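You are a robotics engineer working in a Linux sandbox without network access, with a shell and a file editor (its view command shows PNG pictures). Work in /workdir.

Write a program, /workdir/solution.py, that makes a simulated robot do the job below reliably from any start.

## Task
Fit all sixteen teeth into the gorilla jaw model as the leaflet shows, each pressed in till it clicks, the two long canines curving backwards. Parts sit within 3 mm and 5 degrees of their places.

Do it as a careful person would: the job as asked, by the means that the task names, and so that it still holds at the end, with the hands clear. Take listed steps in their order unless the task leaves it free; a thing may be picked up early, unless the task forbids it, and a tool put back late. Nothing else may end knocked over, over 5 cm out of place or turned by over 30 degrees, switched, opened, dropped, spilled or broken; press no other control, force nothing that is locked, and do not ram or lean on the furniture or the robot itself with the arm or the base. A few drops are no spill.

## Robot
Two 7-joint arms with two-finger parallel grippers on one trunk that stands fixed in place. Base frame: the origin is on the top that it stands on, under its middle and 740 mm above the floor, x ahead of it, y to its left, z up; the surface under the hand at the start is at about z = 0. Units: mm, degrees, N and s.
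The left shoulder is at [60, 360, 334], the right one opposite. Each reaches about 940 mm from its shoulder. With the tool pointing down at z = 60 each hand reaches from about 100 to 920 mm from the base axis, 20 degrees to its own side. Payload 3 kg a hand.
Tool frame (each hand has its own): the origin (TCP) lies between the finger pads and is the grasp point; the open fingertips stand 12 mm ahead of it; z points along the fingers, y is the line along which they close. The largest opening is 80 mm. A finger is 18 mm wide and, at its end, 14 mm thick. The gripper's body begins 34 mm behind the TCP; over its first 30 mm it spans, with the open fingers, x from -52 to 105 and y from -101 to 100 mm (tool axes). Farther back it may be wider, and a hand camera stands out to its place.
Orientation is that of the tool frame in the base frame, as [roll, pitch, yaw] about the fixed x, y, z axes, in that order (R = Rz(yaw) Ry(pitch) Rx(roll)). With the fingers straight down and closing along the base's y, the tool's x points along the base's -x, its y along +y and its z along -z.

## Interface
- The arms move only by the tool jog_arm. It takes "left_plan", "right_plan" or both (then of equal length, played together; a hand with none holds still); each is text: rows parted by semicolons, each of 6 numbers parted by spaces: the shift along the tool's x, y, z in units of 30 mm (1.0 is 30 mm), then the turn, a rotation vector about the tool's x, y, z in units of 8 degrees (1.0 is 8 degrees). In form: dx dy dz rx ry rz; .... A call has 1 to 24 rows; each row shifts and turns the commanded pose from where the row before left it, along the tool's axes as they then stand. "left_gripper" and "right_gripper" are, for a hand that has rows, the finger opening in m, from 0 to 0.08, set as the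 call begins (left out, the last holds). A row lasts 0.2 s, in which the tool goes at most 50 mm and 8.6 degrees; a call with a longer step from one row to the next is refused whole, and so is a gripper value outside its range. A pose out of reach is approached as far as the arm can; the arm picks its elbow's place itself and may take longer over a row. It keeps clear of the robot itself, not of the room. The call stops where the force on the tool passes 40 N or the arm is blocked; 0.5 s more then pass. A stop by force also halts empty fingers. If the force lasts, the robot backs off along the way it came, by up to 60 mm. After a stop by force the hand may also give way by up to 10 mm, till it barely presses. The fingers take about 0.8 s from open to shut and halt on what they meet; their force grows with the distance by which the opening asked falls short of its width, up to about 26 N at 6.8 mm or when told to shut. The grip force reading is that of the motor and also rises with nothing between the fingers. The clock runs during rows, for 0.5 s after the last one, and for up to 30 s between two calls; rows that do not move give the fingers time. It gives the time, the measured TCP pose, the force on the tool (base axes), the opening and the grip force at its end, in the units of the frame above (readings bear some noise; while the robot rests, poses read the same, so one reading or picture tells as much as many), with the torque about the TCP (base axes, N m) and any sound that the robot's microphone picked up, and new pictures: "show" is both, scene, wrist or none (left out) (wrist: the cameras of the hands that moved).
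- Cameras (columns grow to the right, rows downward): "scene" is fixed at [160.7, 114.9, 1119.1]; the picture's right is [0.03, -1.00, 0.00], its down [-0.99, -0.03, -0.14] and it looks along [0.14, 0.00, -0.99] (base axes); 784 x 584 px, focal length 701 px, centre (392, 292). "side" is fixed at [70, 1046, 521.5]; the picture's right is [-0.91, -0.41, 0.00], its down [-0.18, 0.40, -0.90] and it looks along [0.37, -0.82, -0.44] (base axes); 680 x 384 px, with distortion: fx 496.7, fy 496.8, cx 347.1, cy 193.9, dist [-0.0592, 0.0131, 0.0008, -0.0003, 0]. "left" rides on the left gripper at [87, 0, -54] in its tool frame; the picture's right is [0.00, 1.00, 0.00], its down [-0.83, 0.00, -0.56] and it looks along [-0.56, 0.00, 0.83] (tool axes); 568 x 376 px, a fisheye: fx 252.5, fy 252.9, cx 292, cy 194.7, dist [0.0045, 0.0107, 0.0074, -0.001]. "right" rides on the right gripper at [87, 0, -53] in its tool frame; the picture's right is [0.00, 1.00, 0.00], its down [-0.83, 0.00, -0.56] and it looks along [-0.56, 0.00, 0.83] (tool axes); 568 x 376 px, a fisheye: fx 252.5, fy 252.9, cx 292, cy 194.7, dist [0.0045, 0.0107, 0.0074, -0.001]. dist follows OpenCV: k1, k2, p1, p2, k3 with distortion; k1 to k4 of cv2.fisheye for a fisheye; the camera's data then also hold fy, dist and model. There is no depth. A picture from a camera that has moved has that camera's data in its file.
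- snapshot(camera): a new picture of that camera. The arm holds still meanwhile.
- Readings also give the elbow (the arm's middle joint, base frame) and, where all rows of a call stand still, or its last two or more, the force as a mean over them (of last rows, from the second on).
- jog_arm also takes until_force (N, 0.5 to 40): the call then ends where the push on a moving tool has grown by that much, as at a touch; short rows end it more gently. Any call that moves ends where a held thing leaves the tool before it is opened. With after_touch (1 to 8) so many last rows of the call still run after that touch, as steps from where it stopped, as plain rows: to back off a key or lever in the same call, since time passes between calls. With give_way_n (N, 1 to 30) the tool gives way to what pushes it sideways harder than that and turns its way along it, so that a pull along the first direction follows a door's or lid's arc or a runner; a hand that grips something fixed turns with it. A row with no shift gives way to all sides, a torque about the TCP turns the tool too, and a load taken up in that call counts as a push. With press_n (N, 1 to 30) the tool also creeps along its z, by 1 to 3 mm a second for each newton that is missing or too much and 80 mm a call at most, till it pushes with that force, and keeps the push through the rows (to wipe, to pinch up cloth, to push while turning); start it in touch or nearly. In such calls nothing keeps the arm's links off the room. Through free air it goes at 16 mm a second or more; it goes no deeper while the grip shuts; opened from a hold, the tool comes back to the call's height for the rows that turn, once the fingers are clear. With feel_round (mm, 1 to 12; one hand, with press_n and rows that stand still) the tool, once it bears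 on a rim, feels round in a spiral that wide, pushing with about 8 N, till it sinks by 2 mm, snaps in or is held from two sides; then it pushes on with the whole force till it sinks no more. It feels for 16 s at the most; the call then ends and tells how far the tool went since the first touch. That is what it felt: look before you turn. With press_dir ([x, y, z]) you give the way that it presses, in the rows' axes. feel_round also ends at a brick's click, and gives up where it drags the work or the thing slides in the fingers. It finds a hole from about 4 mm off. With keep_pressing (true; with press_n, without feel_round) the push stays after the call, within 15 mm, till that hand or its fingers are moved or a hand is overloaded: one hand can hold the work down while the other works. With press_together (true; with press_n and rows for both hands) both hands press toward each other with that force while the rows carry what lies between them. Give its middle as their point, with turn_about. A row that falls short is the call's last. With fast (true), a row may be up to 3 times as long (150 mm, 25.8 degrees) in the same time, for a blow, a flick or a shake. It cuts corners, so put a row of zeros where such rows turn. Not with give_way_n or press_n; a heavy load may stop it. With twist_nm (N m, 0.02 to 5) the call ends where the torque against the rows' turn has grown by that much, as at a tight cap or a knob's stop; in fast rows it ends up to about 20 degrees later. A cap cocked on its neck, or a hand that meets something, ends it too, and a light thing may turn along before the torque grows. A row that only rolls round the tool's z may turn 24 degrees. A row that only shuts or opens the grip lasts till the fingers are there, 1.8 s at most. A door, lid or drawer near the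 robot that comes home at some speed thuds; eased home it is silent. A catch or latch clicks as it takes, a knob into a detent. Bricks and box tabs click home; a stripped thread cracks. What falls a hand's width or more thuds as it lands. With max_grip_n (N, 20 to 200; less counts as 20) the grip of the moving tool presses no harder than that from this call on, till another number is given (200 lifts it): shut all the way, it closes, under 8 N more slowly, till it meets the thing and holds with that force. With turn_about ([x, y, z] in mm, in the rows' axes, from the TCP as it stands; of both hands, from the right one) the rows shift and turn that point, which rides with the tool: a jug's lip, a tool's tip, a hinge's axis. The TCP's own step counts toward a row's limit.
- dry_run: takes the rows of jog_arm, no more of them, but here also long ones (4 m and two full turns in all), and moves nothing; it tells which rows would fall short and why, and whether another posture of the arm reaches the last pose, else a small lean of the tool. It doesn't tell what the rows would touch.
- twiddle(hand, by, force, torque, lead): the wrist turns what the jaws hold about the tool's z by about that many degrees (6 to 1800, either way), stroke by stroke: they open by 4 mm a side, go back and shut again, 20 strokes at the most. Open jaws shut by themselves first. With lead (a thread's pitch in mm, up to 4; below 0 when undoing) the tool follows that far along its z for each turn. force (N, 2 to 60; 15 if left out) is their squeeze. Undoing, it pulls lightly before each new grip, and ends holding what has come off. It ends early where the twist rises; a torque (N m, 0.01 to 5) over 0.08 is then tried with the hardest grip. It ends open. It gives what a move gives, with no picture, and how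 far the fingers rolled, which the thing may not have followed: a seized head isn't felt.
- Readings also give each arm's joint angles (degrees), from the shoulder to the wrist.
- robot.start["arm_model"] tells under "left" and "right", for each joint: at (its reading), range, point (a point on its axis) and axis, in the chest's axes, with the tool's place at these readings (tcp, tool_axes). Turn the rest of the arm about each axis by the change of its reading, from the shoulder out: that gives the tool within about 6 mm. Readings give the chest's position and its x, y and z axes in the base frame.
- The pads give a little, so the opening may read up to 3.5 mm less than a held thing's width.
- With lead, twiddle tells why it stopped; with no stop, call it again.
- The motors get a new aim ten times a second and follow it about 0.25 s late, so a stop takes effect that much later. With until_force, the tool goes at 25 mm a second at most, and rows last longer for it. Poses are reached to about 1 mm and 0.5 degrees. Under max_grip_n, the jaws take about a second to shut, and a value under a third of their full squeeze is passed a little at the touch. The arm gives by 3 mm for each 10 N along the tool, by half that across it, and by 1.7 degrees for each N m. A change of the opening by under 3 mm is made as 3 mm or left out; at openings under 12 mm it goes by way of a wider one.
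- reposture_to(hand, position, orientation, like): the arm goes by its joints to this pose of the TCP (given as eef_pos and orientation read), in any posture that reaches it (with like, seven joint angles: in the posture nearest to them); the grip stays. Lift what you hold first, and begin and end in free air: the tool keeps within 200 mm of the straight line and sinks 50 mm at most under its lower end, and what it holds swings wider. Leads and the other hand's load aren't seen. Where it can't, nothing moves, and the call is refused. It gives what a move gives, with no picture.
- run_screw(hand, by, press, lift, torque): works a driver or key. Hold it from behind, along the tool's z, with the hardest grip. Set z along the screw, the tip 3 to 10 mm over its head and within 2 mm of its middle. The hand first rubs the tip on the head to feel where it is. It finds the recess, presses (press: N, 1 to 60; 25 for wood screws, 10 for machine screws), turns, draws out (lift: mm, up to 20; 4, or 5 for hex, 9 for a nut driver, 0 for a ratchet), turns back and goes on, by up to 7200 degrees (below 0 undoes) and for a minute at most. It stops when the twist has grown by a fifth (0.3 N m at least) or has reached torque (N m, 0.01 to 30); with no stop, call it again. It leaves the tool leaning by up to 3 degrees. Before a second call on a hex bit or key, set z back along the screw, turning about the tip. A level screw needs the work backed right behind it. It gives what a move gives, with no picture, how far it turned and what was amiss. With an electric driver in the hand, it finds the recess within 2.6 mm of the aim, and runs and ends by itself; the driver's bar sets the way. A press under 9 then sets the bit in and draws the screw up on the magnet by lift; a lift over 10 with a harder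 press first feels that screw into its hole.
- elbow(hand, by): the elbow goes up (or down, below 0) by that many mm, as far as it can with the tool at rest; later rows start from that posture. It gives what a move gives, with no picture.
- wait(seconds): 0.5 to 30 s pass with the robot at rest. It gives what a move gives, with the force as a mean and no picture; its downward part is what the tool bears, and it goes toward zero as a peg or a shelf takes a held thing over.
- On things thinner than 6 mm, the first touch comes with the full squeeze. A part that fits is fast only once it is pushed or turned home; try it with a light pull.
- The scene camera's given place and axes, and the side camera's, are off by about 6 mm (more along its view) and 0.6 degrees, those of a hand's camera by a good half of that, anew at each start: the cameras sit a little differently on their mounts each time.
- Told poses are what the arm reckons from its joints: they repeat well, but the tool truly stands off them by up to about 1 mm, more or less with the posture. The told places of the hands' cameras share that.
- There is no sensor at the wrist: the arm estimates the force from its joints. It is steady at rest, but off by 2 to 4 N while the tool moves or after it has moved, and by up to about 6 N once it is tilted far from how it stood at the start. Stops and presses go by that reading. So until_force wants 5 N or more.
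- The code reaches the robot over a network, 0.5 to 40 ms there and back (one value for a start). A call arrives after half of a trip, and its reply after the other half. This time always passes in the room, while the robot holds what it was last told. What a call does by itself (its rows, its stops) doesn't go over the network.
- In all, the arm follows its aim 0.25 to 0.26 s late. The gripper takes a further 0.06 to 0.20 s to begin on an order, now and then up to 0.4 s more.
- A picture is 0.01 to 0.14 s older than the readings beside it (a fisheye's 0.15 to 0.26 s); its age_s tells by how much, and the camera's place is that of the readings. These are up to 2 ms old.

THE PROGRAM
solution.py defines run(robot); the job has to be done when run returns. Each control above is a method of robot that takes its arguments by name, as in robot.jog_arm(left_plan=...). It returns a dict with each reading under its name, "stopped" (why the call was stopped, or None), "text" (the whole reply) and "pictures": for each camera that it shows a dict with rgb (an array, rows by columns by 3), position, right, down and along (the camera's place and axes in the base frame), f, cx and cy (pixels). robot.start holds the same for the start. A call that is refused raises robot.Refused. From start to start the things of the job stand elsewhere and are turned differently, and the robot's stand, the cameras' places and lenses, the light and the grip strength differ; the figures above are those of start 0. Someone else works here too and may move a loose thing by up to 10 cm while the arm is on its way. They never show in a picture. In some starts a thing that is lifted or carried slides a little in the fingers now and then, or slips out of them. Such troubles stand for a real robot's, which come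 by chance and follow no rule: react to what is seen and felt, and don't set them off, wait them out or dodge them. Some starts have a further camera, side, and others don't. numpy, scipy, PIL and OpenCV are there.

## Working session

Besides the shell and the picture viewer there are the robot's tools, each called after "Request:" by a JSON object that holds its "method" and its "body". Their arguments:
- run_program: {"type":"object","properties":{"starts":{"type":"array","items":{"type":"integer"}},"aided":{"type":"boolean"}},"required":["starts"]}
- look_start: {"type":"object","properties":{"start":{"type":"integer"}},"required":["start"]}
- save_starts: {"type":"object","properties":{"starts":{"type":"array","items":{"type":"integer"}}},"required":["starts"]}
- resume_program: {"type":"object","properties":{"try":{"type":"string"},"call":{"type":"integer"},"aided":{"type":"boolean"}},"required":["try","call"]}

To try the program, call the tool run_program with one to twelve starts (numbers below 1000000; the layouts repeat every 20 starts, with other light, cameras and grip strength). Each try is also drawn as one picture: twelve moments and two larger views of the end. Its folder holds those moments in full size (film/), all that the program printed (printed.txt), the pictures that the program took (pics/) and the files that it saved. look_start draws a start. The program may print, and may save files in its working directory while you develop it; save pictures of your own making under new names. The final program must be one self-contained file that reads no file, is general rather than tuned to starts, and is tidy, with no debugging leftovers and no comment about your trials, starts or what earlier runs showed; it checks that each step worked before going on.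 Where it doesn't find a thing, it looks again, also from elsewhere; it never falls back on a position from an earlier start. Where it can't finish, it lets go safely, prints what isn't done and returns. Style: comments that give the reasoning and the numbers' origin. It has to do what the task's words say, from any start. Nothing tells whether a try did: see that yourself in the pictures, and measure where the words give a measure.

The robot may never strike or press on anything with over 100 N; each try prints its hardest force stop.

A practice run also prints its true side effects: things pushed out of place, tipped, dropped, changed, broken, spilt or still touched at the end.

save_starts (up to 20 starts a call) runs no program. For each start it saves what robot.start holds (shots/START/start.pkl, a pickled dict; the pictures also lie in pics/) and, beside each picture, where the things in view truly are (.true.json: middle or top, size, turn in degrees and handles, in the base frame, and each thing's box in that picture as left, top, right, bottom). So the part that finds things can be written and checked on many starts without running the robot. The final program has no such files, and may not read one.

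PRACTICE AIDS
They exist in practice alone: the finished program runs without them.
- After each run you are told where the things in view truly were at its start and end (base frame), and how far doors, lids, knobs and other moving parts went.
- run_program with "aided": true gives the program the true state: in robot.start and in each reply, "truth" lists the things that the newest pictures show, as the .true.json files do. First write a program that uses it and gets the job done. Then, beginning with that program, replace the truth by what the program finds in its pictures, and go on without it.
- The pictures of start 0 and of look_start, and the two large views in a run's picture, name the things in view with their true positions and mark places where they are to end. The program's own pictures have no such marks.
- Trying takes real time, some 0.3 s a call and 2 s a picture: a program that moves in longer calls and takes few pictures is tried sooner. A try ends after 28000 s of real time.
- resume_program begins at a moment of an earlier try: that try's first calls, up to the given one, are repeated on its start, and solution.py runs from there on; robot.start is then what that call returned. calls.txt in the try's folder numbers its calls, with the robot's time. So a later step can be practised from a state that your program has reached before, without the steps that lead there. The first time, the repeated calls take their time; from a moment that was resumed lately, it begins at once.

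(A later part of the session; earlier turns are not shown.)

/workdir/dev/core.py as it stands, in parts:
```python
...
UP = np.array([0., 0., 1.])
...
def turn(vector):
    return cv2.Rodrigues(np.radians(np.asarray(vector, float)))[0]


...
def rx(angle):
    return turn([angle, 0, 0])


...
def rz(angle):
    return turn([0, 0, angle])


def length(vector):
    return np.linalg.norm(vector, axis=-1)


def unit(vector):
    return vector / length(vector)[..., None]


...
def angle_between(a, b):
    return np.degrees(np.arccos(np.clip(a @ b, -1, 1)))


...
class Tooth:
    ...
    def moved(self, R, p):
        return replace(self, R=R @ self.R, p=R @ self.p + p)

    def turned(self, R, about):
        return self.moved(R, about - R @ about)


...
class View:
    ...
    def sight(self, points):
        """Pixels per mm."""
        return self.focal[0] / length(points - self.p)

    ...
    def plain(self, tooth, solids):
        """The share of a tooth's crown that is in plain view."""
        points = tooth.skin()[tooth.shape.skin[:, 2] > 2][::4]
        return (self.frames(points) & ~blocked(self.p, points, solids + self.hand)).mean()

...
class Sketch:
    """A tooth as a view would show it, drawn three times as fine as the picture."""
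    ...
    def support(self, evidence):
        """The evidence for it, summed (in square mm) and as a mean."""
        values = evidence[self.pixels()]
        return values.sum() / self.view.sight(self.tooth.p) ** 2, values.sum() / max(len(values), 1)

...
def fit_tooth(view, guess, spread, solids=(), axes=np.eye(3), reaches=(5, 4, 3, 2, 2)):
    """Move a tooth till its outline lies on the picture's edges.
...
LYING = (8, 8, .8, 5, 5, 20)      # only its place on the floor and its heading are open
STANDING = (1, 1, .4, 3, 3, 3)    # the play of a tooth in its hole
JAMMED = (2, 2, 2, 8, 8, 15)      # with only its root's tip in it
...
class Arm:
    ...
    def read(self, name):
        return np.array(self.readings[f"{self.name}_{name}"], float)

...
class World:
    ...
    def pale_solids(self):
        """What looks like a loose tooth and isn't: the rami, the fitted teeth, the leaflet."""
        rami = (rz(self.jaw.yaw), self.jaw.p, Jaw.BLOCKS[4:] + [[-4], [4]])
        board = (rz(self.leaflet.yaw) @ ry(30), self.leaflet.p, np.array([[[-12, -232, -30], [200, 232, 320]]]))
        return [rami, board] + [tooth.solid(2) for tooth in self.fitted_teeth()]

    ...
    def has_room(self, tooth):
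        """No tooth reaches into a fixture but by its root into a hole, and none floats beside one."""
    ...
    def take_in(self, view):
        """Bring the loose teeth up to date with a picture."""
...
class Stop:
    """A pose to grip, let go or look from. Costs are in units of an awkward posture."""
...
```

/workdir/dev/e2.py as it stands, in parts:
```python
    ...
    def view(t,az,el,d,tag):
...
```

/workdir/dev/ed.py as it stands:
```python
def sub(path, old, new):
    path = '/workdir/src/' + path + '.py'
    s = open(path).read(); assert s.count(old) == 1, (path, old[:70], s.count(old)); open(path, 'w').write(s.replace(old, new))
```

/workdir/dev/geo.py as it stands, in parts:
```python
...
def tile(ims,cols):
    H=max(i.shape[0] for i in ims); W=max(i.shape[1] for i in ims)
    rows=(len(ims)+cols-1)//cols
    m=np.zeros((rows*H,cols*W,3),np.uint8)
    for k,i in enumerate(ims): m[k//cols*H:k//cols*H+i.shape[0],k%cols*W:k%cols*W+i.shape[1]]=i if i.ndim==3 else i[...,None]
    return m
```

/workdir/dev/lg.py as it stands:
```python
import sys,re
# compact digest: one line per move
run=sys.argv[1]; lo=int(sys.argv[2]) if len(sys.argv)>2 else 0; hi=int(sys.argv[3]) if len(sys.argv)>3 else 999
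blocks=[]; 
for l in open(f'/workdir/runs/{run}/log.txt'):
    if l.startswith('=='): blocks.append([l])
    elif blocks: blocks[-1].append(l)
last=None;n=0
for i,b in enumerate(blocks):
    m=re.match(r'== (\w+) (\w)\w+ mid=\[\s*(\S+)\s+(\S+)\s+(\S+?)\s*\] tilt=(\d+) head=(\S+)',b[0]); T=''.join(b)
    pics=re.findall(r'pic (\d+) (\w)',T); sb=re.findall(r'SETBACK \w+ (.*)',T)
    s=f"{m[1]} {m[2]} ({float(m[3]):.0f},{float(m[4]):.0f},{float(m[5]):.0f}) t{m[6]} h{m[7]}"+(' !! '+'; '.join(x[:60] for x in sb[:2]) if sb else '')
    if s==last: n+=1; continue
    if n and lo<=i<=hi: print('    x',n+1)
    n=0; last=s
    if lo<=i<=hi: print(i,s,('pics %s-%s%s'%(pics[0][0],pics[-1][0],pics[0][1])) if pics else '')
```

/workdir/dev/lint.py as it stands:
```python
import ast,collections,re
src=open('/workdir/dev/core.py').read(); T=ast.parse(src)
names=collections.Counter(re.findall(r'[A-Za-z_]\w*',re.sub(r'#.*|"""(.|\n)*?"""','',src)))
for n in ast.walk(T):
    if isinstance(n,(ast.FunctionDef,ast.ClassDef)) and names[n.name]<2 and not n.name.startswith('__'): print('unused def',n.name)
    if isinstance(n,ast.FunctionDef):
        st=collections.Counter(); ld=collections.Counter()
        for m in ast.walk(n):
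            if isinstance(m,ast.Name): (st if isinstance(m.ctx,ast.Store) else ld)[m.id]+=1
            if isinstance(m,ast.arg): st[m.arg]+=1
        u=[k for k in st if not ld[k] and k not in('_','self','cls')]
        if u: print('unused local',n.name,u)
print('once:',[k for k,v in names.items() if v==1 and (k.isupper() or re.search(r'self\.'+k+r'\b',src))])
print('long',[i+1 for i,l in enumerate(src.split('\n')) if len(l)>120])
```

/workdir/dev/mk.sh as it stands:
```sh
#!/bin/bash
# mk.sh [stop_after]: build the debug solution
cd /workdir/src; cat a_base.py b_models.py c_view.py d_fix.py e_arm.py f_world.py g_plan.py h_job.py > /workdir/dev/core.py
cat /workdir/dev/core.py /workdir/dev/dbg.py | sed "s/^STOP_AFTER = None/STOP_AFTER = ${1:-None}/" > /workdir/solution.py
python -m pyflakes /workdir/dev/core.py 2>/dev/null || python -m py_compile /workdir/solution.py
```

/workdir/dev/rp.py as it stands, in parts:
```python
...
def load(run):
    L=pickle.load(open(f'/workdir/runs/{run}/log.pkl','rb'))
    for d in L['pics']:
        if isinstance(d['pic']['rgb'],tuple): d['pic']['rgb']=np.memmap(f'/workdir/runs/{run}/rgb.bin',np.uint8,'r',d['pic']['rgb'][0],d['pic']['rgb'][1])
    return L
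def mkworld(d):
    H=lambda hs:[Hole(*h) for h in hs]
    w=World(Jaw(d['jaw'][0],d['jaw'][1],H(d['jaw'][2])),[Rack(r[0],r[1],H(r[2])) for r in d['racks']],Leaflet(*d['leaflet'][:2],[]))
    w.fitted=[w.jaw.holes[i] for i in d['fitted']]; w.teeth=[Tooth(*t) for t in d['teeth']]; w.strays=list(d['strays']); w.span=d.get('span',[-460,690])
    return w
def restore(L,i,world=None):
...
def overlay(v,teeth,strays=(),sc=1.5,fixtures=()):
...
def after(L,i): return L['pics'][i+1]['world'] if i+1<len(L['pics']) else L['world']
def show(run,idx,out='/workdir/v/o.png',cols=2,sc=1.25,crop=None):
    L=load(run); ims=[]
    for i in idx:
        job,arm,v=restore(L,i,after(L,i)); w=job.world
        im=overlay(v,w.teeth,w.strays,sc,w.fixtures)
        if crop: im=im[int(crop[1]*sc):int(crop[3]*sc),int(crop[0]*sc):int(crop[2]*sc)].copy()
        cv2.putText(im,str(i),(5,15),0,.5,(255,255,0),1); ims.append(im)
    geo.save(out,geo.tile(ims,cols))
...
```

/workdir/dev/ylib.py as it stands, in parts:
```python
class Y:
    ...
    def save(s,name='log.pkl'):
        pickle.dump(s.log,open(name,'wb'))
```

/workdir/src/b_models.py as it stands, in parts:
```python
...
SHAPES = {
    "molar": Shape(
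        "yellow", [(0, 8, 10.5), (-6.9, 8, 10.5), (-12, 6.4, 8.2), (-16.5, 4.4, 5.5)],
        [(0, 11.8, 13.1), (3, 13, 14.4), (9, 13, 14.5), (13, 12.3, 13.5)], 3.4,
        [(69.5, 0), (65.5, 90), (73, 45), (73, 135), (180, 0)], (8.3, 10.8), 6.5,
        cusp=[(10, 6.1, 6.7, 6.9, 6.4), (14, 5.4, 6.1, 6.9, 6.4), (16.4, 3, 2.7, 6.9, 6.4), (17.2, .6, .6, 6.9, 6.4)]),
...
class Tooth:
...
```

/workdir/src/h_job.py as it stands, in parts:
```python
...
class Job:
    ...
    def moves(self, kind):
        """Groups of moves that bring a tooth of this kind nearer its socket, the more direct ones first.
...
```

```bash
cd /workdir && cat > /tmp/e3.py <<'EOF'
import sys; sys.path.insert(0,'/workdir/dev')
from ed import sub
sub('c_view', '''JAMMED = (2, 2, 2, 8, 8, 15)      # with only its root's tip in it
''', '''JAMMED = (2, 2, 2, 8, 8, 15)      # with only its root's tip in it
PROPPED = (8, 8, 3, 15, 15, 20)   # with one end on something else
''')
sub('c_view', '''        """The guess that fits best, if any does. One that has jammed askew in its hole must fit much better."""
        jammed = [t.turned(rz(yaw), t.p).moved(np.eye(3), 3 * UP) for t in standing for yaw in (-40, 0, 40, 90)]
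        options = [(guess, spread, odds) for guesses, spread, odds in (
            (standing, STANDING, 1), (lying, LYING, 1), (jammed, JAMMED, .7)) for guess in guesses]
        best, best_score, solids = None, 0, world.solids()
        for guess, spread, odds in options:
            tooth, met = fit_tooth(view, guess, spread, solids, reaches=(4, 3, 2, 2))
            total, mean = Sketch(view, tooth).support(evidence)
            if mean > .3 and met > .5 and odds * total * met > best_score and world.has_room(tooth):
                best, best_score = tooth, odds * total * met
                tooth.trust = float(view.sight(tooth.p) * met ** 2 * view.plain(tooth, solids) ** 2)
        return best
''', '''        """The guess that fits best, if any does. A rare way to stand or lie must fit much better than the usual."""
        jammed = [t.turned(rz(yaw), t.p).moved(np.eye(3), 3 * UP) for t in standing for yaw in (-40, 0, 40, 90)]
        propped = [t.turned(turn(by * unit(np.cross(UP, t.R[:, 2]) + 1e-9)), t.middle).moved(np.eye(3), 3 * UP)
                   for t in lying for by in (-50, -25, 25, 50)]
        best, best_score, best_met, solids = None, 0, 0, world.solids()
        for guesses, spread, odds, least in ((standing, STANDING, 1, .5), (lying, LYING, 1, .5),
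                                             (jammed, JAMMED, .7, .5), (propped, PROPPED, .7, .8)):
            for guess in guesses if guesses is not propped or best_met < least else ():
                tooth, met = fit_tooth(view, guess, spread, solids, reaches=(4, 3, 2, 2))
                (total, mean), seen = Sketch(view, tooth).support(evidence), view.plain(tooth, solids) ** 2
                if mean > .3 * seen and met > least and odds * total * met > best_score and world.has_room(tooth):
                    best, best_score, best_met = tooth, odds * total * met, met
                    tooth.trust = float(view.sight(tooth.p) * met ** 2 * seen)
        return best
''')
EOF
cp dev/core.py /tmp/core_old.py; python /tmp/e3.py; bash dev/mk.sh; cat > dev/t28.py <<'EOF'
# replay take_in with the present code; report where it differs from what the run believed afterwards
exec(open('/workdir/dev/rp.py').read().split("if __name__")[0])
for run in sys.argv[1:]:
    L=load(run); n=0; T=time.time()
    for i,d in enumerate(L['pics'][:130]):
        if d['cam']=='scene' or not d['world'] or 'bring' in d['where'] or 'survey_side' in d['where'] or 'inspect' in d['where']: continue
        A=mkworld(after(L,i)); job,arm,v=restore(L,i); w=job.world
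        w.jaw.p,w.jaw.yaw=A.jaw.p,A.jaw.yaw
        for r,s in zip(w.racks,A.racks): r.p,r.yaw=s.p,s.yaw
        old=list(w.teeth)
        if 'approach' in d['where'] and w.teeth:
            t=min(w.teeth,key=lambda t:length((t.middle-arm.aim[1])[:2]))
            if v.plain(t,w.solids()+w.pale_solids())>.6: t.trust=0
        w.take_in(v); n+=1
        for t in w.teeth:
            if t in old: continue
            ref=[o for o in old+A.teeth if length(o.middle-t.middle)<15]
            if not any(o.kind==t.kind and angle_between(o.R[:,2],t.R[:,2])<15 and (t.kind!='canine' or angle_between(o.R[:,1],t.R[:,1])<40) for o in ref):
                print(run,i,t.kind,t.middle,'tilt %.0f y_z %.1f trust %.2f'%(t.tilt,t.R[2,1],t.trust),'| ref',[(o.kind[0],int(o.tilt),round(o.R[2,1],1),round(float(o.trust),2)) for o in ref],flush=True)
    print(run,n,'pics','%.2f s each'%((time.time()-T)/n),flush=True)
EOF
export OMP_NUM_THREADS=1 OPENBLAS_NUM_THREADS=1; (python dev/t28.py 031_start33 031_start46 031_start30 031_start31 030_start21 030_start22 > /tmp/a.txt 2>&1 &  python dev/t28.py 031_start34 031_start44 031_start67 031_start77 030_start24 030_start25 > /tmp/b.txt 2>&1; wait); grep -v "start33 \(6[6-9]\|[7-9][0-9]\|1[0-9][0-9]\) premolar \[ 52" /tmp/a.txt | cut -c1-200; cut -c1-200 /tmp/b.txt; grep -c "start33.*premolar \[ 52.*tilt 14" /tmp/a.txt
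```

```text
031_start33 94 pics 0.33 s each
031_start46 56 premolar [199.7 -90.9  10.3] tilt 79 y_z 1.0 trust 1.38 | ref [('p', 77, np.float64(1.0), 0.0)]
031_start46 40 pics 0.50 s each
031_start30 62 pics 0.38 s each
031_start31 22 canine [ 103.6 -154.6   12.9] tilt 91 y_z -1.0 trust 0.05 | ref [('c', 97, np.float64(0.0), 0.06)]
031_start31 37 canine [ 366.4 -358.    13. ] tilt 92 y_z -1.0 trust 0.07 | ref [('m', 66, np.float64(0.0), 0.01)]
031_start31 50 pics 0.45 s each
030_start21 35 canine [761.8 296.7  13. ] tilt 92 y_z -1.0 trust 0.01 | ref [('c', 96, np.float64(0.0), 0.04)]
030_start21 39 pics 0.45 s each
030_start22 42 pics 0.41 s each
031_start34 43 pics 0.39 s each
031_start44 83 canine [ 713.3 -291.    12.9] tilt 93 y_z -1.0 trust 0.01 | ref [('c', 104, np.float64(1.0), 0.0)]
031_start44 46 pics 0.41 s each
031_start67 93 incisor [ 471.9 -386.6    8.3] tilt 117 y_z 0.9 trust 1.58 | ref [('i', 86, np.float64(0.0), 0.0)]
031_start67 57 pics 0.42 s each
031_start77 54 pics 0.41 s each
030_start24 39 canine [468.8 160.7  23. ] tilt 91 y_z -1.0 trust 0.00 | ref [('m', 73, np.float64(-0.7), 0.01)]
030_start24 39 canine [320.7 589.6  13. ] tilt 91 y_z -1.0 trust 0.01 | ref [('m', 73, np.float64(0.7), 0.01)]
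030_start24 76 incisor [ 432.9 -180.    35.2] tilt 81 y_z 0.0 trust 0.47 | ref []
030_start24 84 molar [719.6 393.5  16.1] tilt 73 y_z -0.7 trust 0.01 | ref [('m', 65, np.float64(0.0), 0.0)]
030_start24 94 canine [170.9 626.4  13. ] tilt 92 y_z -1.0 trust 0.02 | ref []
030_start24 46 pics 0.50 s each
030_start25 50 pics 0.46 s each
34
```

```bash
cd /workdir && cat > dev/t29.py <<'EOF'
exec(open('/workdir/dev/rp.py').read().split("if __name__")[0])
ims=[]
for a in sys.argv[1:]:
    run,i=a.split(':'); i=int(i); L=load(run); d=L['pics'][i]
    A=mkworld(after(L,i)); job,arm,v=restore(L,i); w=job.world
    w.jaw.p,w.jaw.yaw=A.jaw.p,A.jaw.yaw
    for r,s in zip(w.racks,A.racks): r.p,r.yaw=s.p,s.yaw
    if 'approach' in d['where'] and w.teeth:
        t=min(w.teeth,key=lambda t:length((t.middle-arm.aim[1])[:2]))
        if v.plain(t,w.solids()+w.pale_solids())>.6: t.trust=0
    w.take_in(v); im=overlay(v,w.teeth,w.strays,1.4,w.fixtures); cv2.putText(im,a,(5,15),0,.5,(255,255,0),1); ims.append(im)
geo.save('/workdir/v/o.png',geo.tile(ims,2))
EOF
python dev/t29.py 031_start67:93 030_start24:76 031_start46:56 030_start24:77; python dev/lg.py 031_start67 | grep -B2 -A3 "93-\|-93"; python dev/lg.py 030_start24 | grep -B2 -A3 "76-\|-76\|-77"
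```

```text
39 shift i (392,-331,9) t95 h64 !! the incisor isn't where it was pics 90-91r
40 shift i (392,-330,8) t86 h64 pics 92-92r
41 stand_up i (470,-390,8) t86 h-116 pics 93-94r
42 fit i (374,220,34) t0 h0 !! the incisor isn't where it was pics 95-95r
43 shift i (349,227,36) t93 h167 pics 96-96r
44 stand_up i (500,240,8) t93 h47 pics 97-98l
29 fit i (423,-92,34) t0 h0 pics 72-73l
30 shift i (459,358,8) t93 h-51 !! the left arm didn't get to its aim pics 74-74l
31 shift i (459,-195,8) t87 h-114 !! the fingers missed the incisor pics 75-77l
32 shift i (434,-180,8) t86 h-164 pics 78-78l
33 stand_up i (530,-240,8) t86 h-164 pics 79-80l
34 fit i (406,-88,34) t0 h0 pics 81-82l
```

View /workdir/v/o.png

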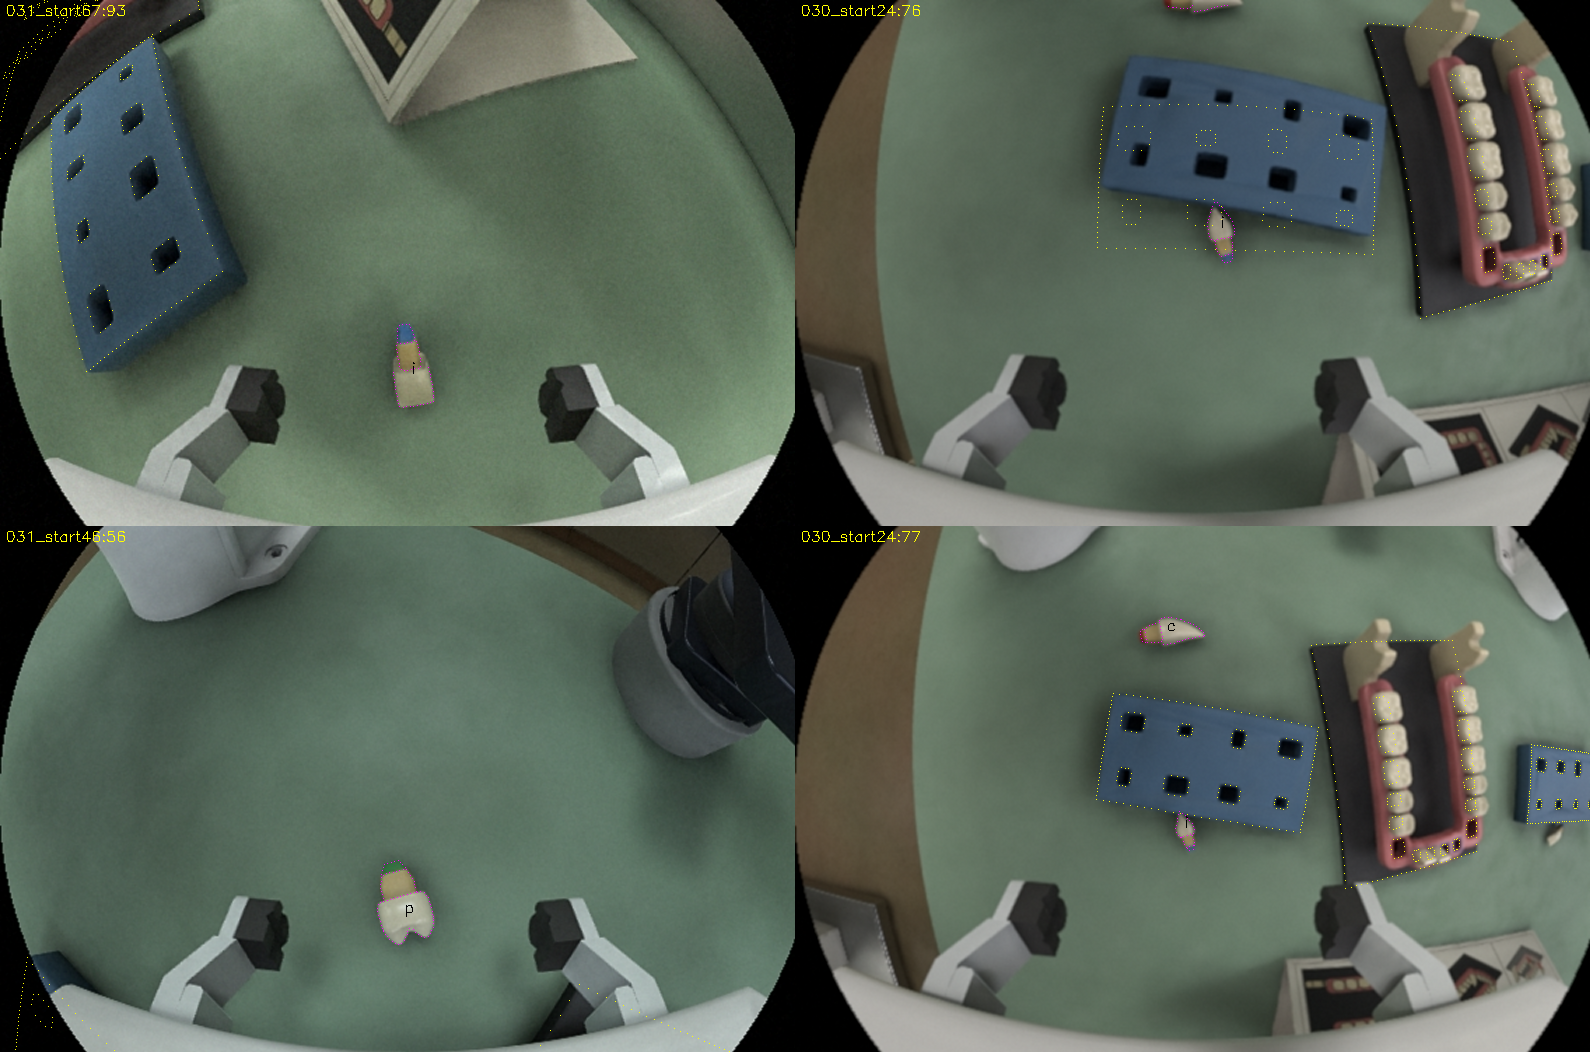

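```bash
cd /workdir && cat > /tmp/e4.py <<'EOF'
import sys; sys.path.insert(0,'/workdir/dev')
from ed import sub
sub('b_models', '[(94, 0), (86, 90)]', '[(94, 0), (86, 90), (116, 0)]')
sub('g_plan', 'yield Stop(R, p, cost + tooth.tilt / 10, hold, 4., tooth)', 'yield Stop(R, p, cost + abs(tooth.tilt - 80) / 10, hold, 4., tooth)  # 80: about as the others lie')
sub('h_job', 'if tooth.tilt >= 135]  # on its cusps', 'if tooth.tilt > 110]  # on its cusps or its blade')
EOF
python /tmp/e4.py; bash dev/mk.sh; cat > dev/t30.py <<'EOF'
exec(open('/workdir/dev/rp.py').read().split("if __name__")[0])
L=load('031_start33'); rng=np.random.default_rng(0)
for kind,tilt,roll in (('premolar',142,0),('incisor',116,0),('molar',135,90),('canine',91,180)):
    for xy in ((520,-450),(450,400),(250,-250),(480,-270)):
        job,arm,v=restore(L,66); w=job.world; w.teeth=[]; w.strays=[]; w.fitted=w.fitted[:4]; sh=SHAPES[kind]
        R=rz(rng.uniform(0,360))@rx(tilt)@rz(roll); p=np.r_[xy,0]-sh.waist*R[:,2]*(1,1,0)-(sh.vertices@R[2]).min()*UP
        w.teeth=[Tooth(kind,R,p,trust=1.)]; T=time.time()
        for g in job.moves(kind):
            o=[(s,pl,m) for t,pl,m in g for s in pl(t)]
            if o:
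                s,pl,m=min(o,key=lambda o:o[0].cost); n=getattr(m,'func',m).__name__; extra=''
                if n!='drag':
                    e=job.planner.best(list(m.keywords['targets'](s.hold)),[s.arm]); extra=f'-> tilt {e.tooth.tilt:.0f} lean {angle_between(-e.R[:,2],UP):.0f}' if e else 'none'
                print(kind,xy,n,'cost %.1f lean %.0f w %.1f'%(s.cost,angle_between(-s.R[:,2],UP),s.hold.width),extra,'%.0fs'%(time.time()-T)); break
        else: print(kind,xy,'NO MOVE')
EOF
python dev/t30.py
```

```text
premolar (520, -450) shift cost 7.6 lean 45 w 23.0 -> tilt 143 lean 30 5s
premolar (450, 400) shift cost 1.4 lean 30 w 23.0 -> tilt 82 lean 30 5s
premolar (250, -250) shift cost 8.5 lean 45 w 24.7 -> tilt 69 lean 30 4s
premolar (480, -270) shift cost 3.1 lean 30 w 24.0 -> tilt 82 lean 30 4s
incisor (520, -450) shift cost 4.4 lean 30 w 15.8 -> tilt 56 lean 30 3s
incisor (450, 400) shift cost 5.1 lean 30 w 15.8 -> tilt 56 lean 30 3s
incisor (250, -250) shift cost 6.3 lean 30 w 15.8 -> tilt 56 lean 30 3s
incisor (480, -270) shift cost 6.3 lean 30 w 15.8 -> tilt 56 lean 30 2s
molar (520, -450) shift cost 2.0 lean 30 w 29.0 -> tilt 75 lean 30 5s
molar (450, 400) shift cost 3.6 lean 30 w 29.0 -> tilt 75 lean 30 6s
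molar (250, -250) shift cost 12.3 lean 30 w 32.2 -> tilt 152 lean 30 4s
molar (480, -270) shift cost 3.1 lean 30 w 29.0 -> tilt 75 lean 30 5s
canine (520, -450) stand_up cost 7.5 lean 45 w 24.0 -> tilt 0 lean 46 2s
canine (450, 400) stand_up cost 8.5 lean 35 w 24.0 -> tilt 0 lean 42 1s
canine (250, -250) shift cost 8.7 lean 0 w 24.0 -> tilt 91 lean 0 5s
canine (480, -270) shift cost 8.6 lean 0 w 24.0 -> tilt 91 lean 0 6s
```

```bash
cd /workdir && cat > /tmp/e5.py <<'EOF'
import sys; sys.path.insert(0,'/workdir/dev')
from ed import sub
sub('g_plan', '''        yield Stop(R, p, cost + abs(tooth.tilt - 80) / 10, hold, 4., tooth)  # 80: about as the others lie
''', '''        if tooth.tilt < 125:  # else it would fall back
            yield Stop(R, p, cost + abs(tooth.tilt - 80) / 10, hold, 4., tooth)  # at about 80 they lie best
''')
EOF
python /tmp/e5.py; bash dev/mk.sh; python dev/t30.py | head -12; python dev/lint.py
```

```text
premolar (520, -450) shift cost 2.4 lean 30 w 23.0 -> tilt 82 lean 30 3s
premolar (450, 400) shift cost 1.4 lean 30 w 23.0 -> tilt 82 lean 30 4s
premolar (250, -250) shift cost 8.5 lean 45 w 24.7 -> tilt 69 lean 30 2s
premolar (480, -270) shift cost 3.1 lean 30 w 24.0 -> tilt 82 lean 30 4s
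incisor (520, -450) shift cost 4.4 lean 30 w 15.8 -> tilt 56 lean 30 2s
incisor (450, 400) shift cost 5.1 lean 30 w 15.8 -> tilt 56 lean 30 3s
incisor (250, -250) shift cost 6.3 lean 30 w 15.8 -> tilt 56 lean 30 3s
incisor (480, -270) shift cost 6.3 lean 30 w 15.8 -> tilt 56 lean 30 2s
molar (520, -450) shift cost 2.0 lean 30 w 29.0 -> tilt 75 lean 30 4s
molar (450, 400) shift cost 3.6 lean 30 w 29.0 -> tilt 75 lean 30 5s
molar (250, -250) shift cost 14.2 lean 0 w 29.0 -> tilt 135 lean 0 7s
molar (480, -270) shift cost 3.1 lean 30 w 29.0 -> tilt 75 lean 30 5s
once: ['INTER_LINEAR', 'MORPH_OPEN', 'DIST_L2', 'TM_CCORR']
long []
```

Request:
{"method": "run_program", "body": {"starts": [66,53,38,39,56,60,63,68]}}

```text
start 66: the program ran to its end; ended at 1697 s after 948 calls; force stops 0; side effects: none; picture: runs/032_start66/film.png
truly, at the start (base frame, mm): gorilla jaw model middle [423.0, 90.0, 47.0], turned -90.0 degrees; molar tooth middle [322.0, 315.0, 11.0], turned 43.0 degrees; incisor tooth middle [377.0, -47.0, 7.0], turned -26.0 degrees; canine tooth middle [267.0, 525.0, 11.0], turned 93.0 degrees; premolar tooth middle [388.0, 218.0, 10.0], turned -44.0 degrees; molar tooth middle [304.0, 404.0, 12.0], turned -139.0 degrees; incisor tooth middle [495.0, 299.0, 9.0], turned 34.0 degrees; molar tooth middle [418.0, 500.0, 12.0], turned 44.0 degrees; premolar tooth middle [290.0, 229.0, 10.0], turned 119.0 degrees; molar tooth middle [481.0, -198.0, 12.0], turned 155.0 degrees; premolar tooth middle [472.0, -285.0, 10.0], turned -121.0 degrees; incisor tooth middle [529.0, -51.0, 7.0], turned 1.0 degrees; molar tooth middle [535.0, -144.0, 11.0], turned 58.0 degrees; premolar tooth middle [527.0, -220.0, 10.0], turned -4.0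 degrees; canine tooth middle [495.0, -27.0, 11.0], turned 59.0 degrees; molar tooth middle [322.0, -158.0, 11.0], turned 83.0 degrees
truly, at the end (base frame, mm): gorilla jaw model middle [423.0, 90.0, 47.0], turned -90.0 degrees; molar tooth middle [475.0, 40.0, 52.0], turned 91.0 degrees; incisor tooth middle [326.0, 117.0, 55.0], turned -91.0 degrees; canine tooth middle [339.0, 139.0, 63.0], turned -91.0 degrees; premolar tooth middle [365.0, 40.0, 53.0], turned -90.0 degrees; molar tooth middle [444.0, 140.0, 52.0], turned 89.0 degrees; incisor tooth middle [324.0, 81.0, 55.0], turned -91.0 degrees; molar tooth middle [414.0, 40.0, 52.0], turned 90.0 degrees; premolar tooth middle [365.0, 140.0, 53.0], turned 90.0 degrees; molar tooth middle [444.0, 40.0, 52.0], turned 89.0 degrees; premolar tooth middle [387.0, 140.0, 53.0], turned 89.0 degrees; incisor tooth middle [324.0, 99.0, 55.0], turned 90.0 degrees; molar tooth middle [475.0, 140.0, 52.0], turned 89.0 degrees; premolar tooth middle [387.0, 40.0, 53.0], turned -90.0 degrees; canine tooth middle [339.0, 41.0, 63.0], turned -89.0 degrees; molar tooth middle [414.0, 140.0, 52.0], turned 90.0 degrees
Beginning anew: from close by, there is no room to take the incisor.
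Beginning anew: from close by, there is no room to take the incisor.
Beginning anew: the tooth slipped out.
All sixteen teeth have clicked home.
calls 948 pics 103 fitted 16 cpu 224 MB 347

start 53: the program ran to its end; ended at 1705 s after 966 calls; force stops 0; side effects: none; picture: runs/032_start53/film.png
truly, at the start (base frame, mm): gorilla jaw model middle [386.0, -10.0, 47.0], turned -90.0 degrees; molar tooth middle [260.0, 323.0, 11.0], turned -140.0 degrees; incisor tooth middle [466.0, 100.0, 7.0], turned 59.0 degrees; canine tooth middle [351.0, 374.0, 11.0], turned 5.0 degrees; premolar tooth middle [237.0, 152.0, 10.0], turned 23.0 degrees; molar tooth middle [342.0, 105.0, 12.0], turned -147.0 degrees; incisor tooth middle [218.0, 246.0, 9.0], turned -64.0 degrees; molar tooth middle [440.0, 336.0, 12.0], turned -121.0 degrees; premolar tooth middle [484.0, 175.0, 10.0], turned 23.0 degrees; molar tooth middle [320.0, -132.0, 11.0], turned 64.0 degrees; premolar tooth middle [473.0, -399.0, 10.0], turned -43.0 degrees; incisor tooth middle [427.0, -144.0, 7.0], turned 21.0 degrees; molar tooth middle [247.0, -328.0, 11.0], turned 11.0 degrees; premolar tooth middle [430.0, -256.0, 10.0], turned 162.0 degrees; canine tooth middle [327.0, -452.0, 11.0], turned -171.0 degrees; molar tooth middle [281.0, -228.0, 11.0], turned 3.0 degrees
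truly, at the end (base frame, mm): gorilla jaw model middle [386.0, -10.0, 47.0], turned -90.0 degrees; molar tooth middle [437.0, 40.0, 52.0], turned -90.0 degrees; incisor tooth middle [287.0, -19.0, 55.0], turned 90.0 degrees; canine tooth middle [302.0, -59.0, 63.0], turned -90.0 degrees; premolar tooth middle [350.0, 40.0, 53.0], turned -91.0 degrees; molar tooth middle [376.0, 40.0, 52.0], turned -90.0 degrees; incisor tooth middle [289.0, 17.0, 55.0], turned -89.0 degrees; molar tooth middle [407.0, 40.0, 52.0], turned 91.0 degrees; premolar tooth middle [350.0, -60.0, 53.0], turned -90.0 degrees; molar tooth middle [407.0, -60.0, 52.0], turned 90.0 degrees; premolar tooth middle [327.0, 40.0, 53.0], turned -90.0 degrees; incisor tooth middle [287.0, -1.0, 55.0], turned 90.0 degrees; molar tooth middle [376.0, -60.0, 52.0], turned 90.0 degrees; premolar tooth middle [327.0, -60.0, 53.0], turned -91.0 degrees; canine tooth middle [302.0, 39.0, 63.0], turned -92.0 degrees; molar tooth middle [437.0, -60.0, 52.0], turned 89.0 degrees
Beginning anew: the left arm didn't get to its aim.
All sixteen teeth have clicked home.
calls 964 pics 102 fitted 16 cpu 231 MB 340

start 38: the program ran to its end; ended at 1607 s after 926 calls; force stops 0; side effects: none; picture: runs/032_start38/film.png
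truly, at the start (base frame, mm): gorilla jaw model middle [373.0, 40.0, 47.0], turned -90.0 degrees; molar tooth middle [340.0, 464.0, 11.0], turned 0.0 degrees; incisor tooth middle [440.0, 271.0, 9.0], turned 24.0 degrees; canine tooth middle [505.0, 384.0, 11.0], turned 66.0 degrees; premolar tooth middle [290.0, 277.0, 10.0], turned -178.0 degrees; molar tooth middle [433.0, 221.0, 12.0], turned 44.0 degrees; incisor tooth middle [440.0, 193.0, 9.0], turned -54.0 degrees; molar tooth middle [315.0, 416.0, 12.0], turned 136.0 degrees; premolar tooth middle [255.0, 195.0, 10.0], turned -107.0 degrees; molar tooth middle [485.0, -245.0, 11.0], turned -126.0 degrees; premolar tooth middle [418.0, -384.0, 10.0], turned -153.0 degrees; incisor tooth middle [273.0, -88.0, 7.0], turned -16.0 degrees; molar tooth middle [270.0, -326.0, 11.0], turned 104.0 degrees; premolar tooth middle [439.0, -307.0, 10.0], turned -58.0 degrees; canine tooth middle [463.0, -107.0, 11.0], turned -14.0 degrees; molar tooth middle [227.0, -144.0, 11.0], turned 117.0 degrees
truly, at the end (base frame, mm): gorilla jaw model middle [373.0, 40.0, 47.0], turned -90.0 degrees; molar tooth middle [364.0, -10.0, 52.0], turned 90.0 degrees; incisor tooth middle [276.0, 14.0, 55.0], turned -90.0 degrees; canine tooth middle [289.0, -9.0, 63.0], turned -90.0 degrees; premolar tooth middle [315.0, -10.0, 53.0], turned 92.0 degrees; molar tooth middle [394.0, 90.0, 52.0], turned 90.0 degrees; incisor tooth middle [274.0, 49.0, 55.0], turned 91.0 degrees; molar tooth middle [425.0, 90.0, 52.0], turned 90.0 degrees; premolar tooth middle [315.0, 90.0, 53.0], turned 90.0 degrees; molar tooth middle [425.0, -10.0, 52.0], turned 90.0 degrees; premolar tooth middle [337.0, 90.0, 53.0], turned 90.0 degrees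; incisor tooth middle [274.0, 31.0, 55.0], turned 90.0 degrees; molar tooth middle [364.0, 90.0, 52.0], turned 89.0 degrees; premolar tooth middle [337.0, -10.0, 53.0], turned 90.0 degrees; canine tooth middle [289.0, 89.0, 63.0], turned -91.0 degrees; molar tooth middle [394.0, -10.0, 52.0], turned 89.0 degrees
Beginning anew: the molar can't be brought anywhere as it is held.
All sixteen teeth have clicked home.
calls 926 pics 99 fitted 16 cpu 195 MB 350

start 39: the program ran to its end; ended at 2561 s after 1466 calls; force stops 0; side effects: jaw molar5 on the floor; picture: runs/032_start39/film.png
truly, at the start (base frame, mm): gorilla jaw model middle [297.0, -22.0, 47.0], turned -83.0 degrees; molar tooth middle [389.0, 417.0, 11.0], turned -161.0 degrees; incisor tooth middle [358.0, 91.0, 9.0], turned 114.0 degrees; canine tooth middle [266.0, 241.0, 11.0], turned 84.0 degrees; premolar tooth middle [499.0, -76.0, 10.0], turned -97.0 degrees; molar tooth middle [295.0, 156.0, 12.0], turned 91.0 degrees; incisor tooth middle [469.0, 392.0, 9.0], turned -41.0 degrees; molar tooth middle [471.0, 159.0, 13.0], turned -113.0 degrees; premolar tooth middle [406.0, 372.0, 10.0], turned -8.0 degrees; molar tooth middle [275.0, -298.0, 11.0], turned 78.0 degrees; premolar tooth middle [280.0, -201.0, 10.0], turned -17.0 degrees; incisor tooth middle [462.0, -414.0, 7.0], turned 164.0 degrees; molar tooth middle [511.0, -30.0, 11.0], turned 87.0 degrees; premolar tooth middle [391.0, -404.0, 10.0], turned -33.0 degrees; canine tooth middle [467.0, -286.0, 11.0], turned -97.0 degrees; molar tooth middle [490.0, -162.0, 11.0], turned 108.0 degrees
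truly, at the end (base frame, mm): gorilla jaw model middle [297.0, -22.0, 47.0], turned -83.0 degrees; molar tooth middle [538.0, 348.0, -729.0], turned -116.0 degrees; incisor tooth middle [198.0, -25.0, 55.0], turned -83.0 degrees; canine tooth middle [139.0, 411.0, 11.0], turned 115.0 degrees; premolar tooth middle [233.0, 21.0, 53.0], turned 98.0 degrees; molar tooth middle [312.0, 31.0, 52.0], turned 98.0 degrees; incisor tooth middle [204.0, -60.0, 55.0], turned 98.0 degrees; molar tooth middle [282.0, 27.0, 52.0], turned 97.0 degrees; premolar tooth middle [268.0, -76.0, 53.0], turned 97.0 degrees; molar tooth middle [325.0, -69.0, 52.0], turned -84.0 degrees; premolar tooth middle [246.0, -79.0, 53.0], turned -83.0 degrees; incisor tooth middle [198.0, -7.0, 55.0], turned -83.0 degrees; molar tooth middle [355.0, -65.0, 52.0], turned 97.0 degrees; premolar tooth middle [255.0, 23.0, 53.0], turned 96.0 degrees; canine tooth middle [208.0, 16.0, 63.0], turned -82.0 degrees; molar tooth middle [342.0, 35.0, 52.0], turned -83.0 degrees
Beginning anew: from close by, there is no room to take the molar.
Beginning anew: the tooth slipped out.
Beginning anew: the tooth slipped out.
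Beginning anew: the tooth slipped out.
Beginning anew: the tooth slipped out.
Not done: molar, canine.
calls 1460 pics 243 fitted 14 cpu 386 MB 342

start 56: the program ran to its end; ended at 1856 s after 1032 calls; force stops 0; side effects: none; picture: runs/032_start56/film.png
truly, at the start (base frame, mm): gorilla jaw model middle [354.0, -12.0, 47.0], turned 91.0 degrees; molar tooth middle [449.0, 361.0, 11.0], turned -143.0 degrees; incisor tooth middle [496.0, 250.0, 7.0], turned 134.0 degrees; canine tooth middle [248.0, 351.0, 11.0], turned -147.0 degrees; premolar tooth middle [509.0, 284.0, 10.0], turned -42.0 degrees; molar tooth middle [451.0, 112.0, 12.0], turned -42.0 degrees; incisor tooth middle [180.0, 348.0, 9.0], turned -23.0 degrees; molar tooth middle [276.0, 158.0, 12.0], turned -137.0 degrees; premolar tooth middle [481.0, 174.0, 10.0], turned -95.0 degrees; molar tooth middle [335.0, -321.0, 11.0], turned 112.0 degrees; premolar tooth middle [535.0, -183.0, 10.0], turned 55.0 degrees; incisor tooth middle [472.0, -169.0, 7.0], turned -96.0 degrees; molar tooth middle [435.0, -413.0, 11.0], turned 96.0 degrees; premolar tooth middle [295.0, -371.0, 10.0], turned -27.0 degrees; canine tooth middle [291.0, -275.0, 11.0], turned 138.0 degrees; molar tooth middle [301.0, -180.0, 11.0], turned 108.0 degrees
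truly, at the end (base frame, mm): gorilla jaw model middle [354.0, -13.0, 47.0], turned 91.0 degrees; molar tooth middle [334.0, -63.0, 52.0], turned -89.0 degrees; incisor tooth middle [453.0, -19.0, 55.0], turned -90.0 degrees; canine tooth middle [437.0, 38.0, 63.0], turned 90.0 degrees; premolar tooth middle [411.0, 39.0, 53.0], turned -89.0 degrees; molar tooth middle [332.0, 37.0, 52.0], turned -90.0 degrees; incisor tooth middle [451.0, -37.0, 55.0], turned 92.0 degrees; molar tooth middle [301.0, 36.0, 52.0], turned -89.0 degrees; premolar tooth middle [388.0, 38.0, 53.0], turned -89.0 degrees; molar tooth middle [364.0, -62.0, 52.0], turned -88.0 degrees; premolar tooth middle [413.0, -61.0, 53.0], turned -89.0 degrees; incisor tooth middle [450.0, 16.0, 55.0], turned 92.0 degrees; molar tooth middle [362.0, 38.0, 52.0], turned 90.0 degrees; premolar tooth middle [391.0, -62.0, 53.0], turned -89.0 degrees; canine tooth middle [439.0, -60.0, 63.0], turned 91.0 degrees; molar tooth middle [303.0, -64.0, 52.0], turned -88.0 degrees
Beginning anew: from close by, there is no room to take the molar.
Beginning anew: from close by, there is no room to take the molar.
Beginning anew: from close by, there is no room to take the incisor.
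Beginning anew: from close by, there is no room to take the incisor.
All sixteen teeth have clicked home.
calls 1031 pics 117 fitted 16 cpu 292 MB 337

start 60: the program ran to its end; ended at 1703 s after 953 calls; force stops 1, the hardest at 40 N; side effects: none; picture: runs/032_start60/film.png
truly, at the start (base frame, mm): gorilla jaw model middle [263.0, 138.0, 47.0], turned 99.0 degrees; molar tooth middle [323.0, 343.0, 11.0], turned 59.0 degrees; incisor tooth middle [472.0, 367.0, 7.0], turned 156.0 degrees; canine tooth middle [468.0, 590.0, 11.0], turned 41.0 degrees; premolar tooth middle [476.0, 393.0, 10.0], turned 3.0 degrees; molar tooth middle [302.0, 430.0, 12.0], turned 6.0 degrees; incisor tooth middle [530.0, 376.0, 9.0], turned 90.0 degrees; molar tooth middle [339.0, 498.0, 12.0], turned -173.0 degrees; premolar tooth middle [511.0, 264.0, 10.0], turned 136.0 degrees; molar tooth middle [335.0, -188.0, 11.0], turned -134.0 degrees; premolar tooth middle [277.0, -150.0, 10.0], turned 123.0 degrees; incisor tooth middle [319.0, -27.0, 7.0], turned 150.0 degrees; molar tooth middle [524.0, -125.0, 11.0], turned -16.0 degrees; premolar tooth middle [515.0, -202.0, 10.0], turned -57.0 degrees; canine tooth middle [455.0, 91.0, 11.0], turned 175.0 degrees; molar tooth middle [533.0, 44.0, 11.0], turned 162.0 degrees
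truly, at the end (base frame, mm): gorilla jaw model middle [262.0, 138.0, 47.0], turned 99.0 degrees; molar tooth middle [203.0, 180.0, 52.0], turned 99.0 degrees; incisor tooth middle [362.0, 127.0, 55.0], turned -80.0 degrees; canine tooth middle [353.0, 103.0, 63.0], turned 101.0 degrees; premolar tooth middle [312.0, 197.0, 53.0], turned -80.0 degrees; molar tooth middle [279.0, 90.0, 52.0], turned 100.0 degrees; incisor tooth middle [361.0, 145.0, 55.0], turned -81.0 degrees; molar tooth middle [263.0, 189.0, 52.0], turned 99.0 degrees; premolar tooth middle [327.0, 98.0, 53.0], turned -81.0 degrees; molar tooth middle [249.0, 86.0, 52.0], turned 98.0 degrees; premolar tooth middle [305.0, 94.0, 53.0], turned -81.0 degrees; incisor tooth middle [358.0, 163.0, 55.0], turned 98.0 degrees; molar tooth middle [219.0, 81.0, 52.0], turned 99.0 degrees; premolar tooth middle [289.0, 193.0, 53.0], turned -82.0 degrees; canine tooth middle [337.0, 200.0, 63.0], turned 103.0 degrees; molar tooth middle [233.0, 184.0, 52.0], turned 99.0 degrees
Beginning anew: the left arm didn't get to its aim.
Beginning anew: the left arm didn't get to its aim.
Beginning anew: the canine isn't where it was.
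All sixteen teeth have clicked home.
calls 953 pics 101 fitted 16 cpu 227 MB 343

start 63: the program ran to its end; ended at 1716 s after 963 calls; force stops 4, the hardest at 106 N; side effects: none; picture: runs/032_start63/film.png
truly, at the start (base frame, mm): gorilla jaw model middle [379.0, 145.0, 47.0], turned -82.0 degrees; molar tooth middle [310.0, 297.0, 11.0], turned -34.0 degrees; incisor tooth middle [457.0, 534.0, 7.0], turned -95.0 degrees; canine tooth middle [343.0, 437.0, 11.0], turned 120.0 degrees; premolar tooth middle [482.0, 348.0, 10.0], turned -171.0 degrees; molar tooth middle [518.0, 402.0, 12.0], turned 10.0 degrees; incisor tooth middle [323.0, 383.0, 7.0], turned -75.0 degrees; molar tooth middle [486.0, 428.0, 12.0], turned -88.0 degrees; premolar tooth middle [435.0, 520.0, 10.0], turned 30.0 degrees; molar tooth middle [381.0, -253.0, 11.0], turned -152.0 degrees; premolar tooth middle [528.0, 0.0, 10.0], turned 74.0 degrees; incisor tooth middle [478.0, -198.0, 7.0], turned 106.0 degrees; molar tooth middle [477.0, -32.0, 11.0], turned -171.0 degrees; premolar tooth middle [328.0, -274.0, 10.0], turned 96.0 degrees; canine tooth middle [304.0, -166.0, 11.0], turned -50.0 degrees; molar tooth middle [490.0, -96.0, 11.0], turned -82.0 degrees
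truly, at the end (base frame, mm): gorilla jaw model middle [380.0, 145.0, 47.0], turned -82.0 degrees; molar tooth middle [408.0, 99.0, 52.0], turned -82.0 degrees; incisor tooth middle [288.0, 105.0, 55.0], turned -80.0 degrees; canine tooth middle [290.0, 182.0, 63.0], turned -82.0 degrees; premolar tooth middle [329.0, 88.0, 53.0], turned -82.0 degrees; molar tooth middle [424.0, 202.0, 52.0], turned -82.0 degrees; incisor tooth middle [280.0, 158.0, 55.0], turned 99.0 degrees; molar tooth middle [378.0, 95.0, 52.0], turned -82.0 degrees; premolar tooth middle [315.0, 187.0, 53.0], turned -83.0 degrees; molar tooth middle [394.0, 198.0, 52.0], turned -82.0 degrees; premolar tooth middle [337.0, 190.0, 53.0], turned -81.0 degrees; incisor tooth middle [280.0, 140.0, 55.0], turned 99.0 degrees; molar tooth middle [438.0, 103.0, 52.0], turned 99.0 degrees; premolar tooth middle [352.0, 91.0, 53.0], turned 98.0 degrees; canine tooth middle [304.0, 85.0, 63.0], turned -82.0 degrees; molar tooth middle [363.0, 194.0, 52.0], turned -81.0 degrees
Beginning anew: from close by, there is no room to take the incisor.
Beginning anew: from close by, there is no room to take the incisor.
All sixteen teeth have clicked home.
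calls 963 pics 108 fitted 16 cpu 264 MB 346

start 68: the program ran to its end; ended at 2007 s after 1053 calls; force stops 1, the hardest at 40 N; side effects: none; picture: runs/032_start68/film.png
truly, at the start (base frame, mm): gorilla jaw model middle [373.0, 140.0, 47.0], turned -90.0 degrees; molar tooth middle [328.0, 551.0, 11.0], turned -46.0 degrees; incisor tooth middle [277.0, 429.0, 9.0], turned -115.0 degrees; canine tooth middle [295.0, 288.0, 11.0], turned 151.0 degrees; premolar tooth middle [239.0, 288.0, 10.0], turned 104.0 degrees; molar tooth middle [432.0, 512.0, 12.0], turned -152.0 degrees; incisor tooth middle [512.0, 293.0, 9.0], turned 174.0 degrees; molar tooth middle [294.0, 481.0, 11.0], turned 57.0 degrees; premolar tooth middle [434.0, 350.0, 10.0], turned 125.0 degrees; molar tooth middle [357.0, 12.0, 11.0], turned 130.0 degrees; premolar tooth middle [270.0, -166.0, 10.0], turned 173.0 degrees; incisor tooth middle [473.0, -180.0, 7.0], turned 59.0 degrees; molar tooth middle [475.0, -130.0, 11.0], turned 17.0 degrees; premolar tooth middle [282.0, -10.0, 10.0], turned 96.0 degrees; canine tooth middle [384.0, -87.0, 39.0], turned 6.0 degrees; molar tooth middle [377.0, -248.0, 11.0], turned 114.0 degrees
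truly, at the end (base frame, mm): gorilla jaw model middle [373.0, 140.0, 47.0], turned -90.0 degrees; molar tooth middle [394.0, 90.0, 52.0], turned 89.0 degrees; incisor tooth middle [274.0, 132.0, 55.0], turned -90.0 degrees; canine tooth middle [289.0, 189.0, 63.0], turned -92.0 degrees; premolar tooth middle [315.0, 190.0, 53.0], turned 89.0 degrees; molar tooth middle [364.0, 90.0, 52.0], turned 91.0 degrees; incisor tooth middle [274.0, 149.0, 55.0], turned -90.0 degrees; molar tooth middle [364.0, 190.0, 52.0], turned -90.0 degrees; premolar tooth middle [337.0, 90.0, 53.0], turned -90.0 degrees; molar tooth middle [395.0, 190.0, 52.0], turned -90.0 degrees; premolar tooth middle [338.0, 190.0, 53.0], turned -90.0 degrees; incisor tooth middle [276.0, 167.0, 55.0], turned -91.0 degrees; molar tooth middle [425.0, 190.0, 52.0], turned 90.0 degrees; premolar tooth middle [315.0, 90.0, 53.0], turned -91.0 degrees; canine tooth middle [289.0, 91.0, 63.0], turned -93.0 degrees; molar tooth middle [425.0, 90.0, 52.0], turned 90.0 degrees
Beginning anew: from close by, there is no room to take the premolar.
Beginning anew: from close by, there is no room to take the premolar.
Beginning anew: from close by, there is no room to take the incisor.
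All sixteen teeth have clicked home.
calls 1053 pics 114 fitted 16 cpu 350 MB 347
```

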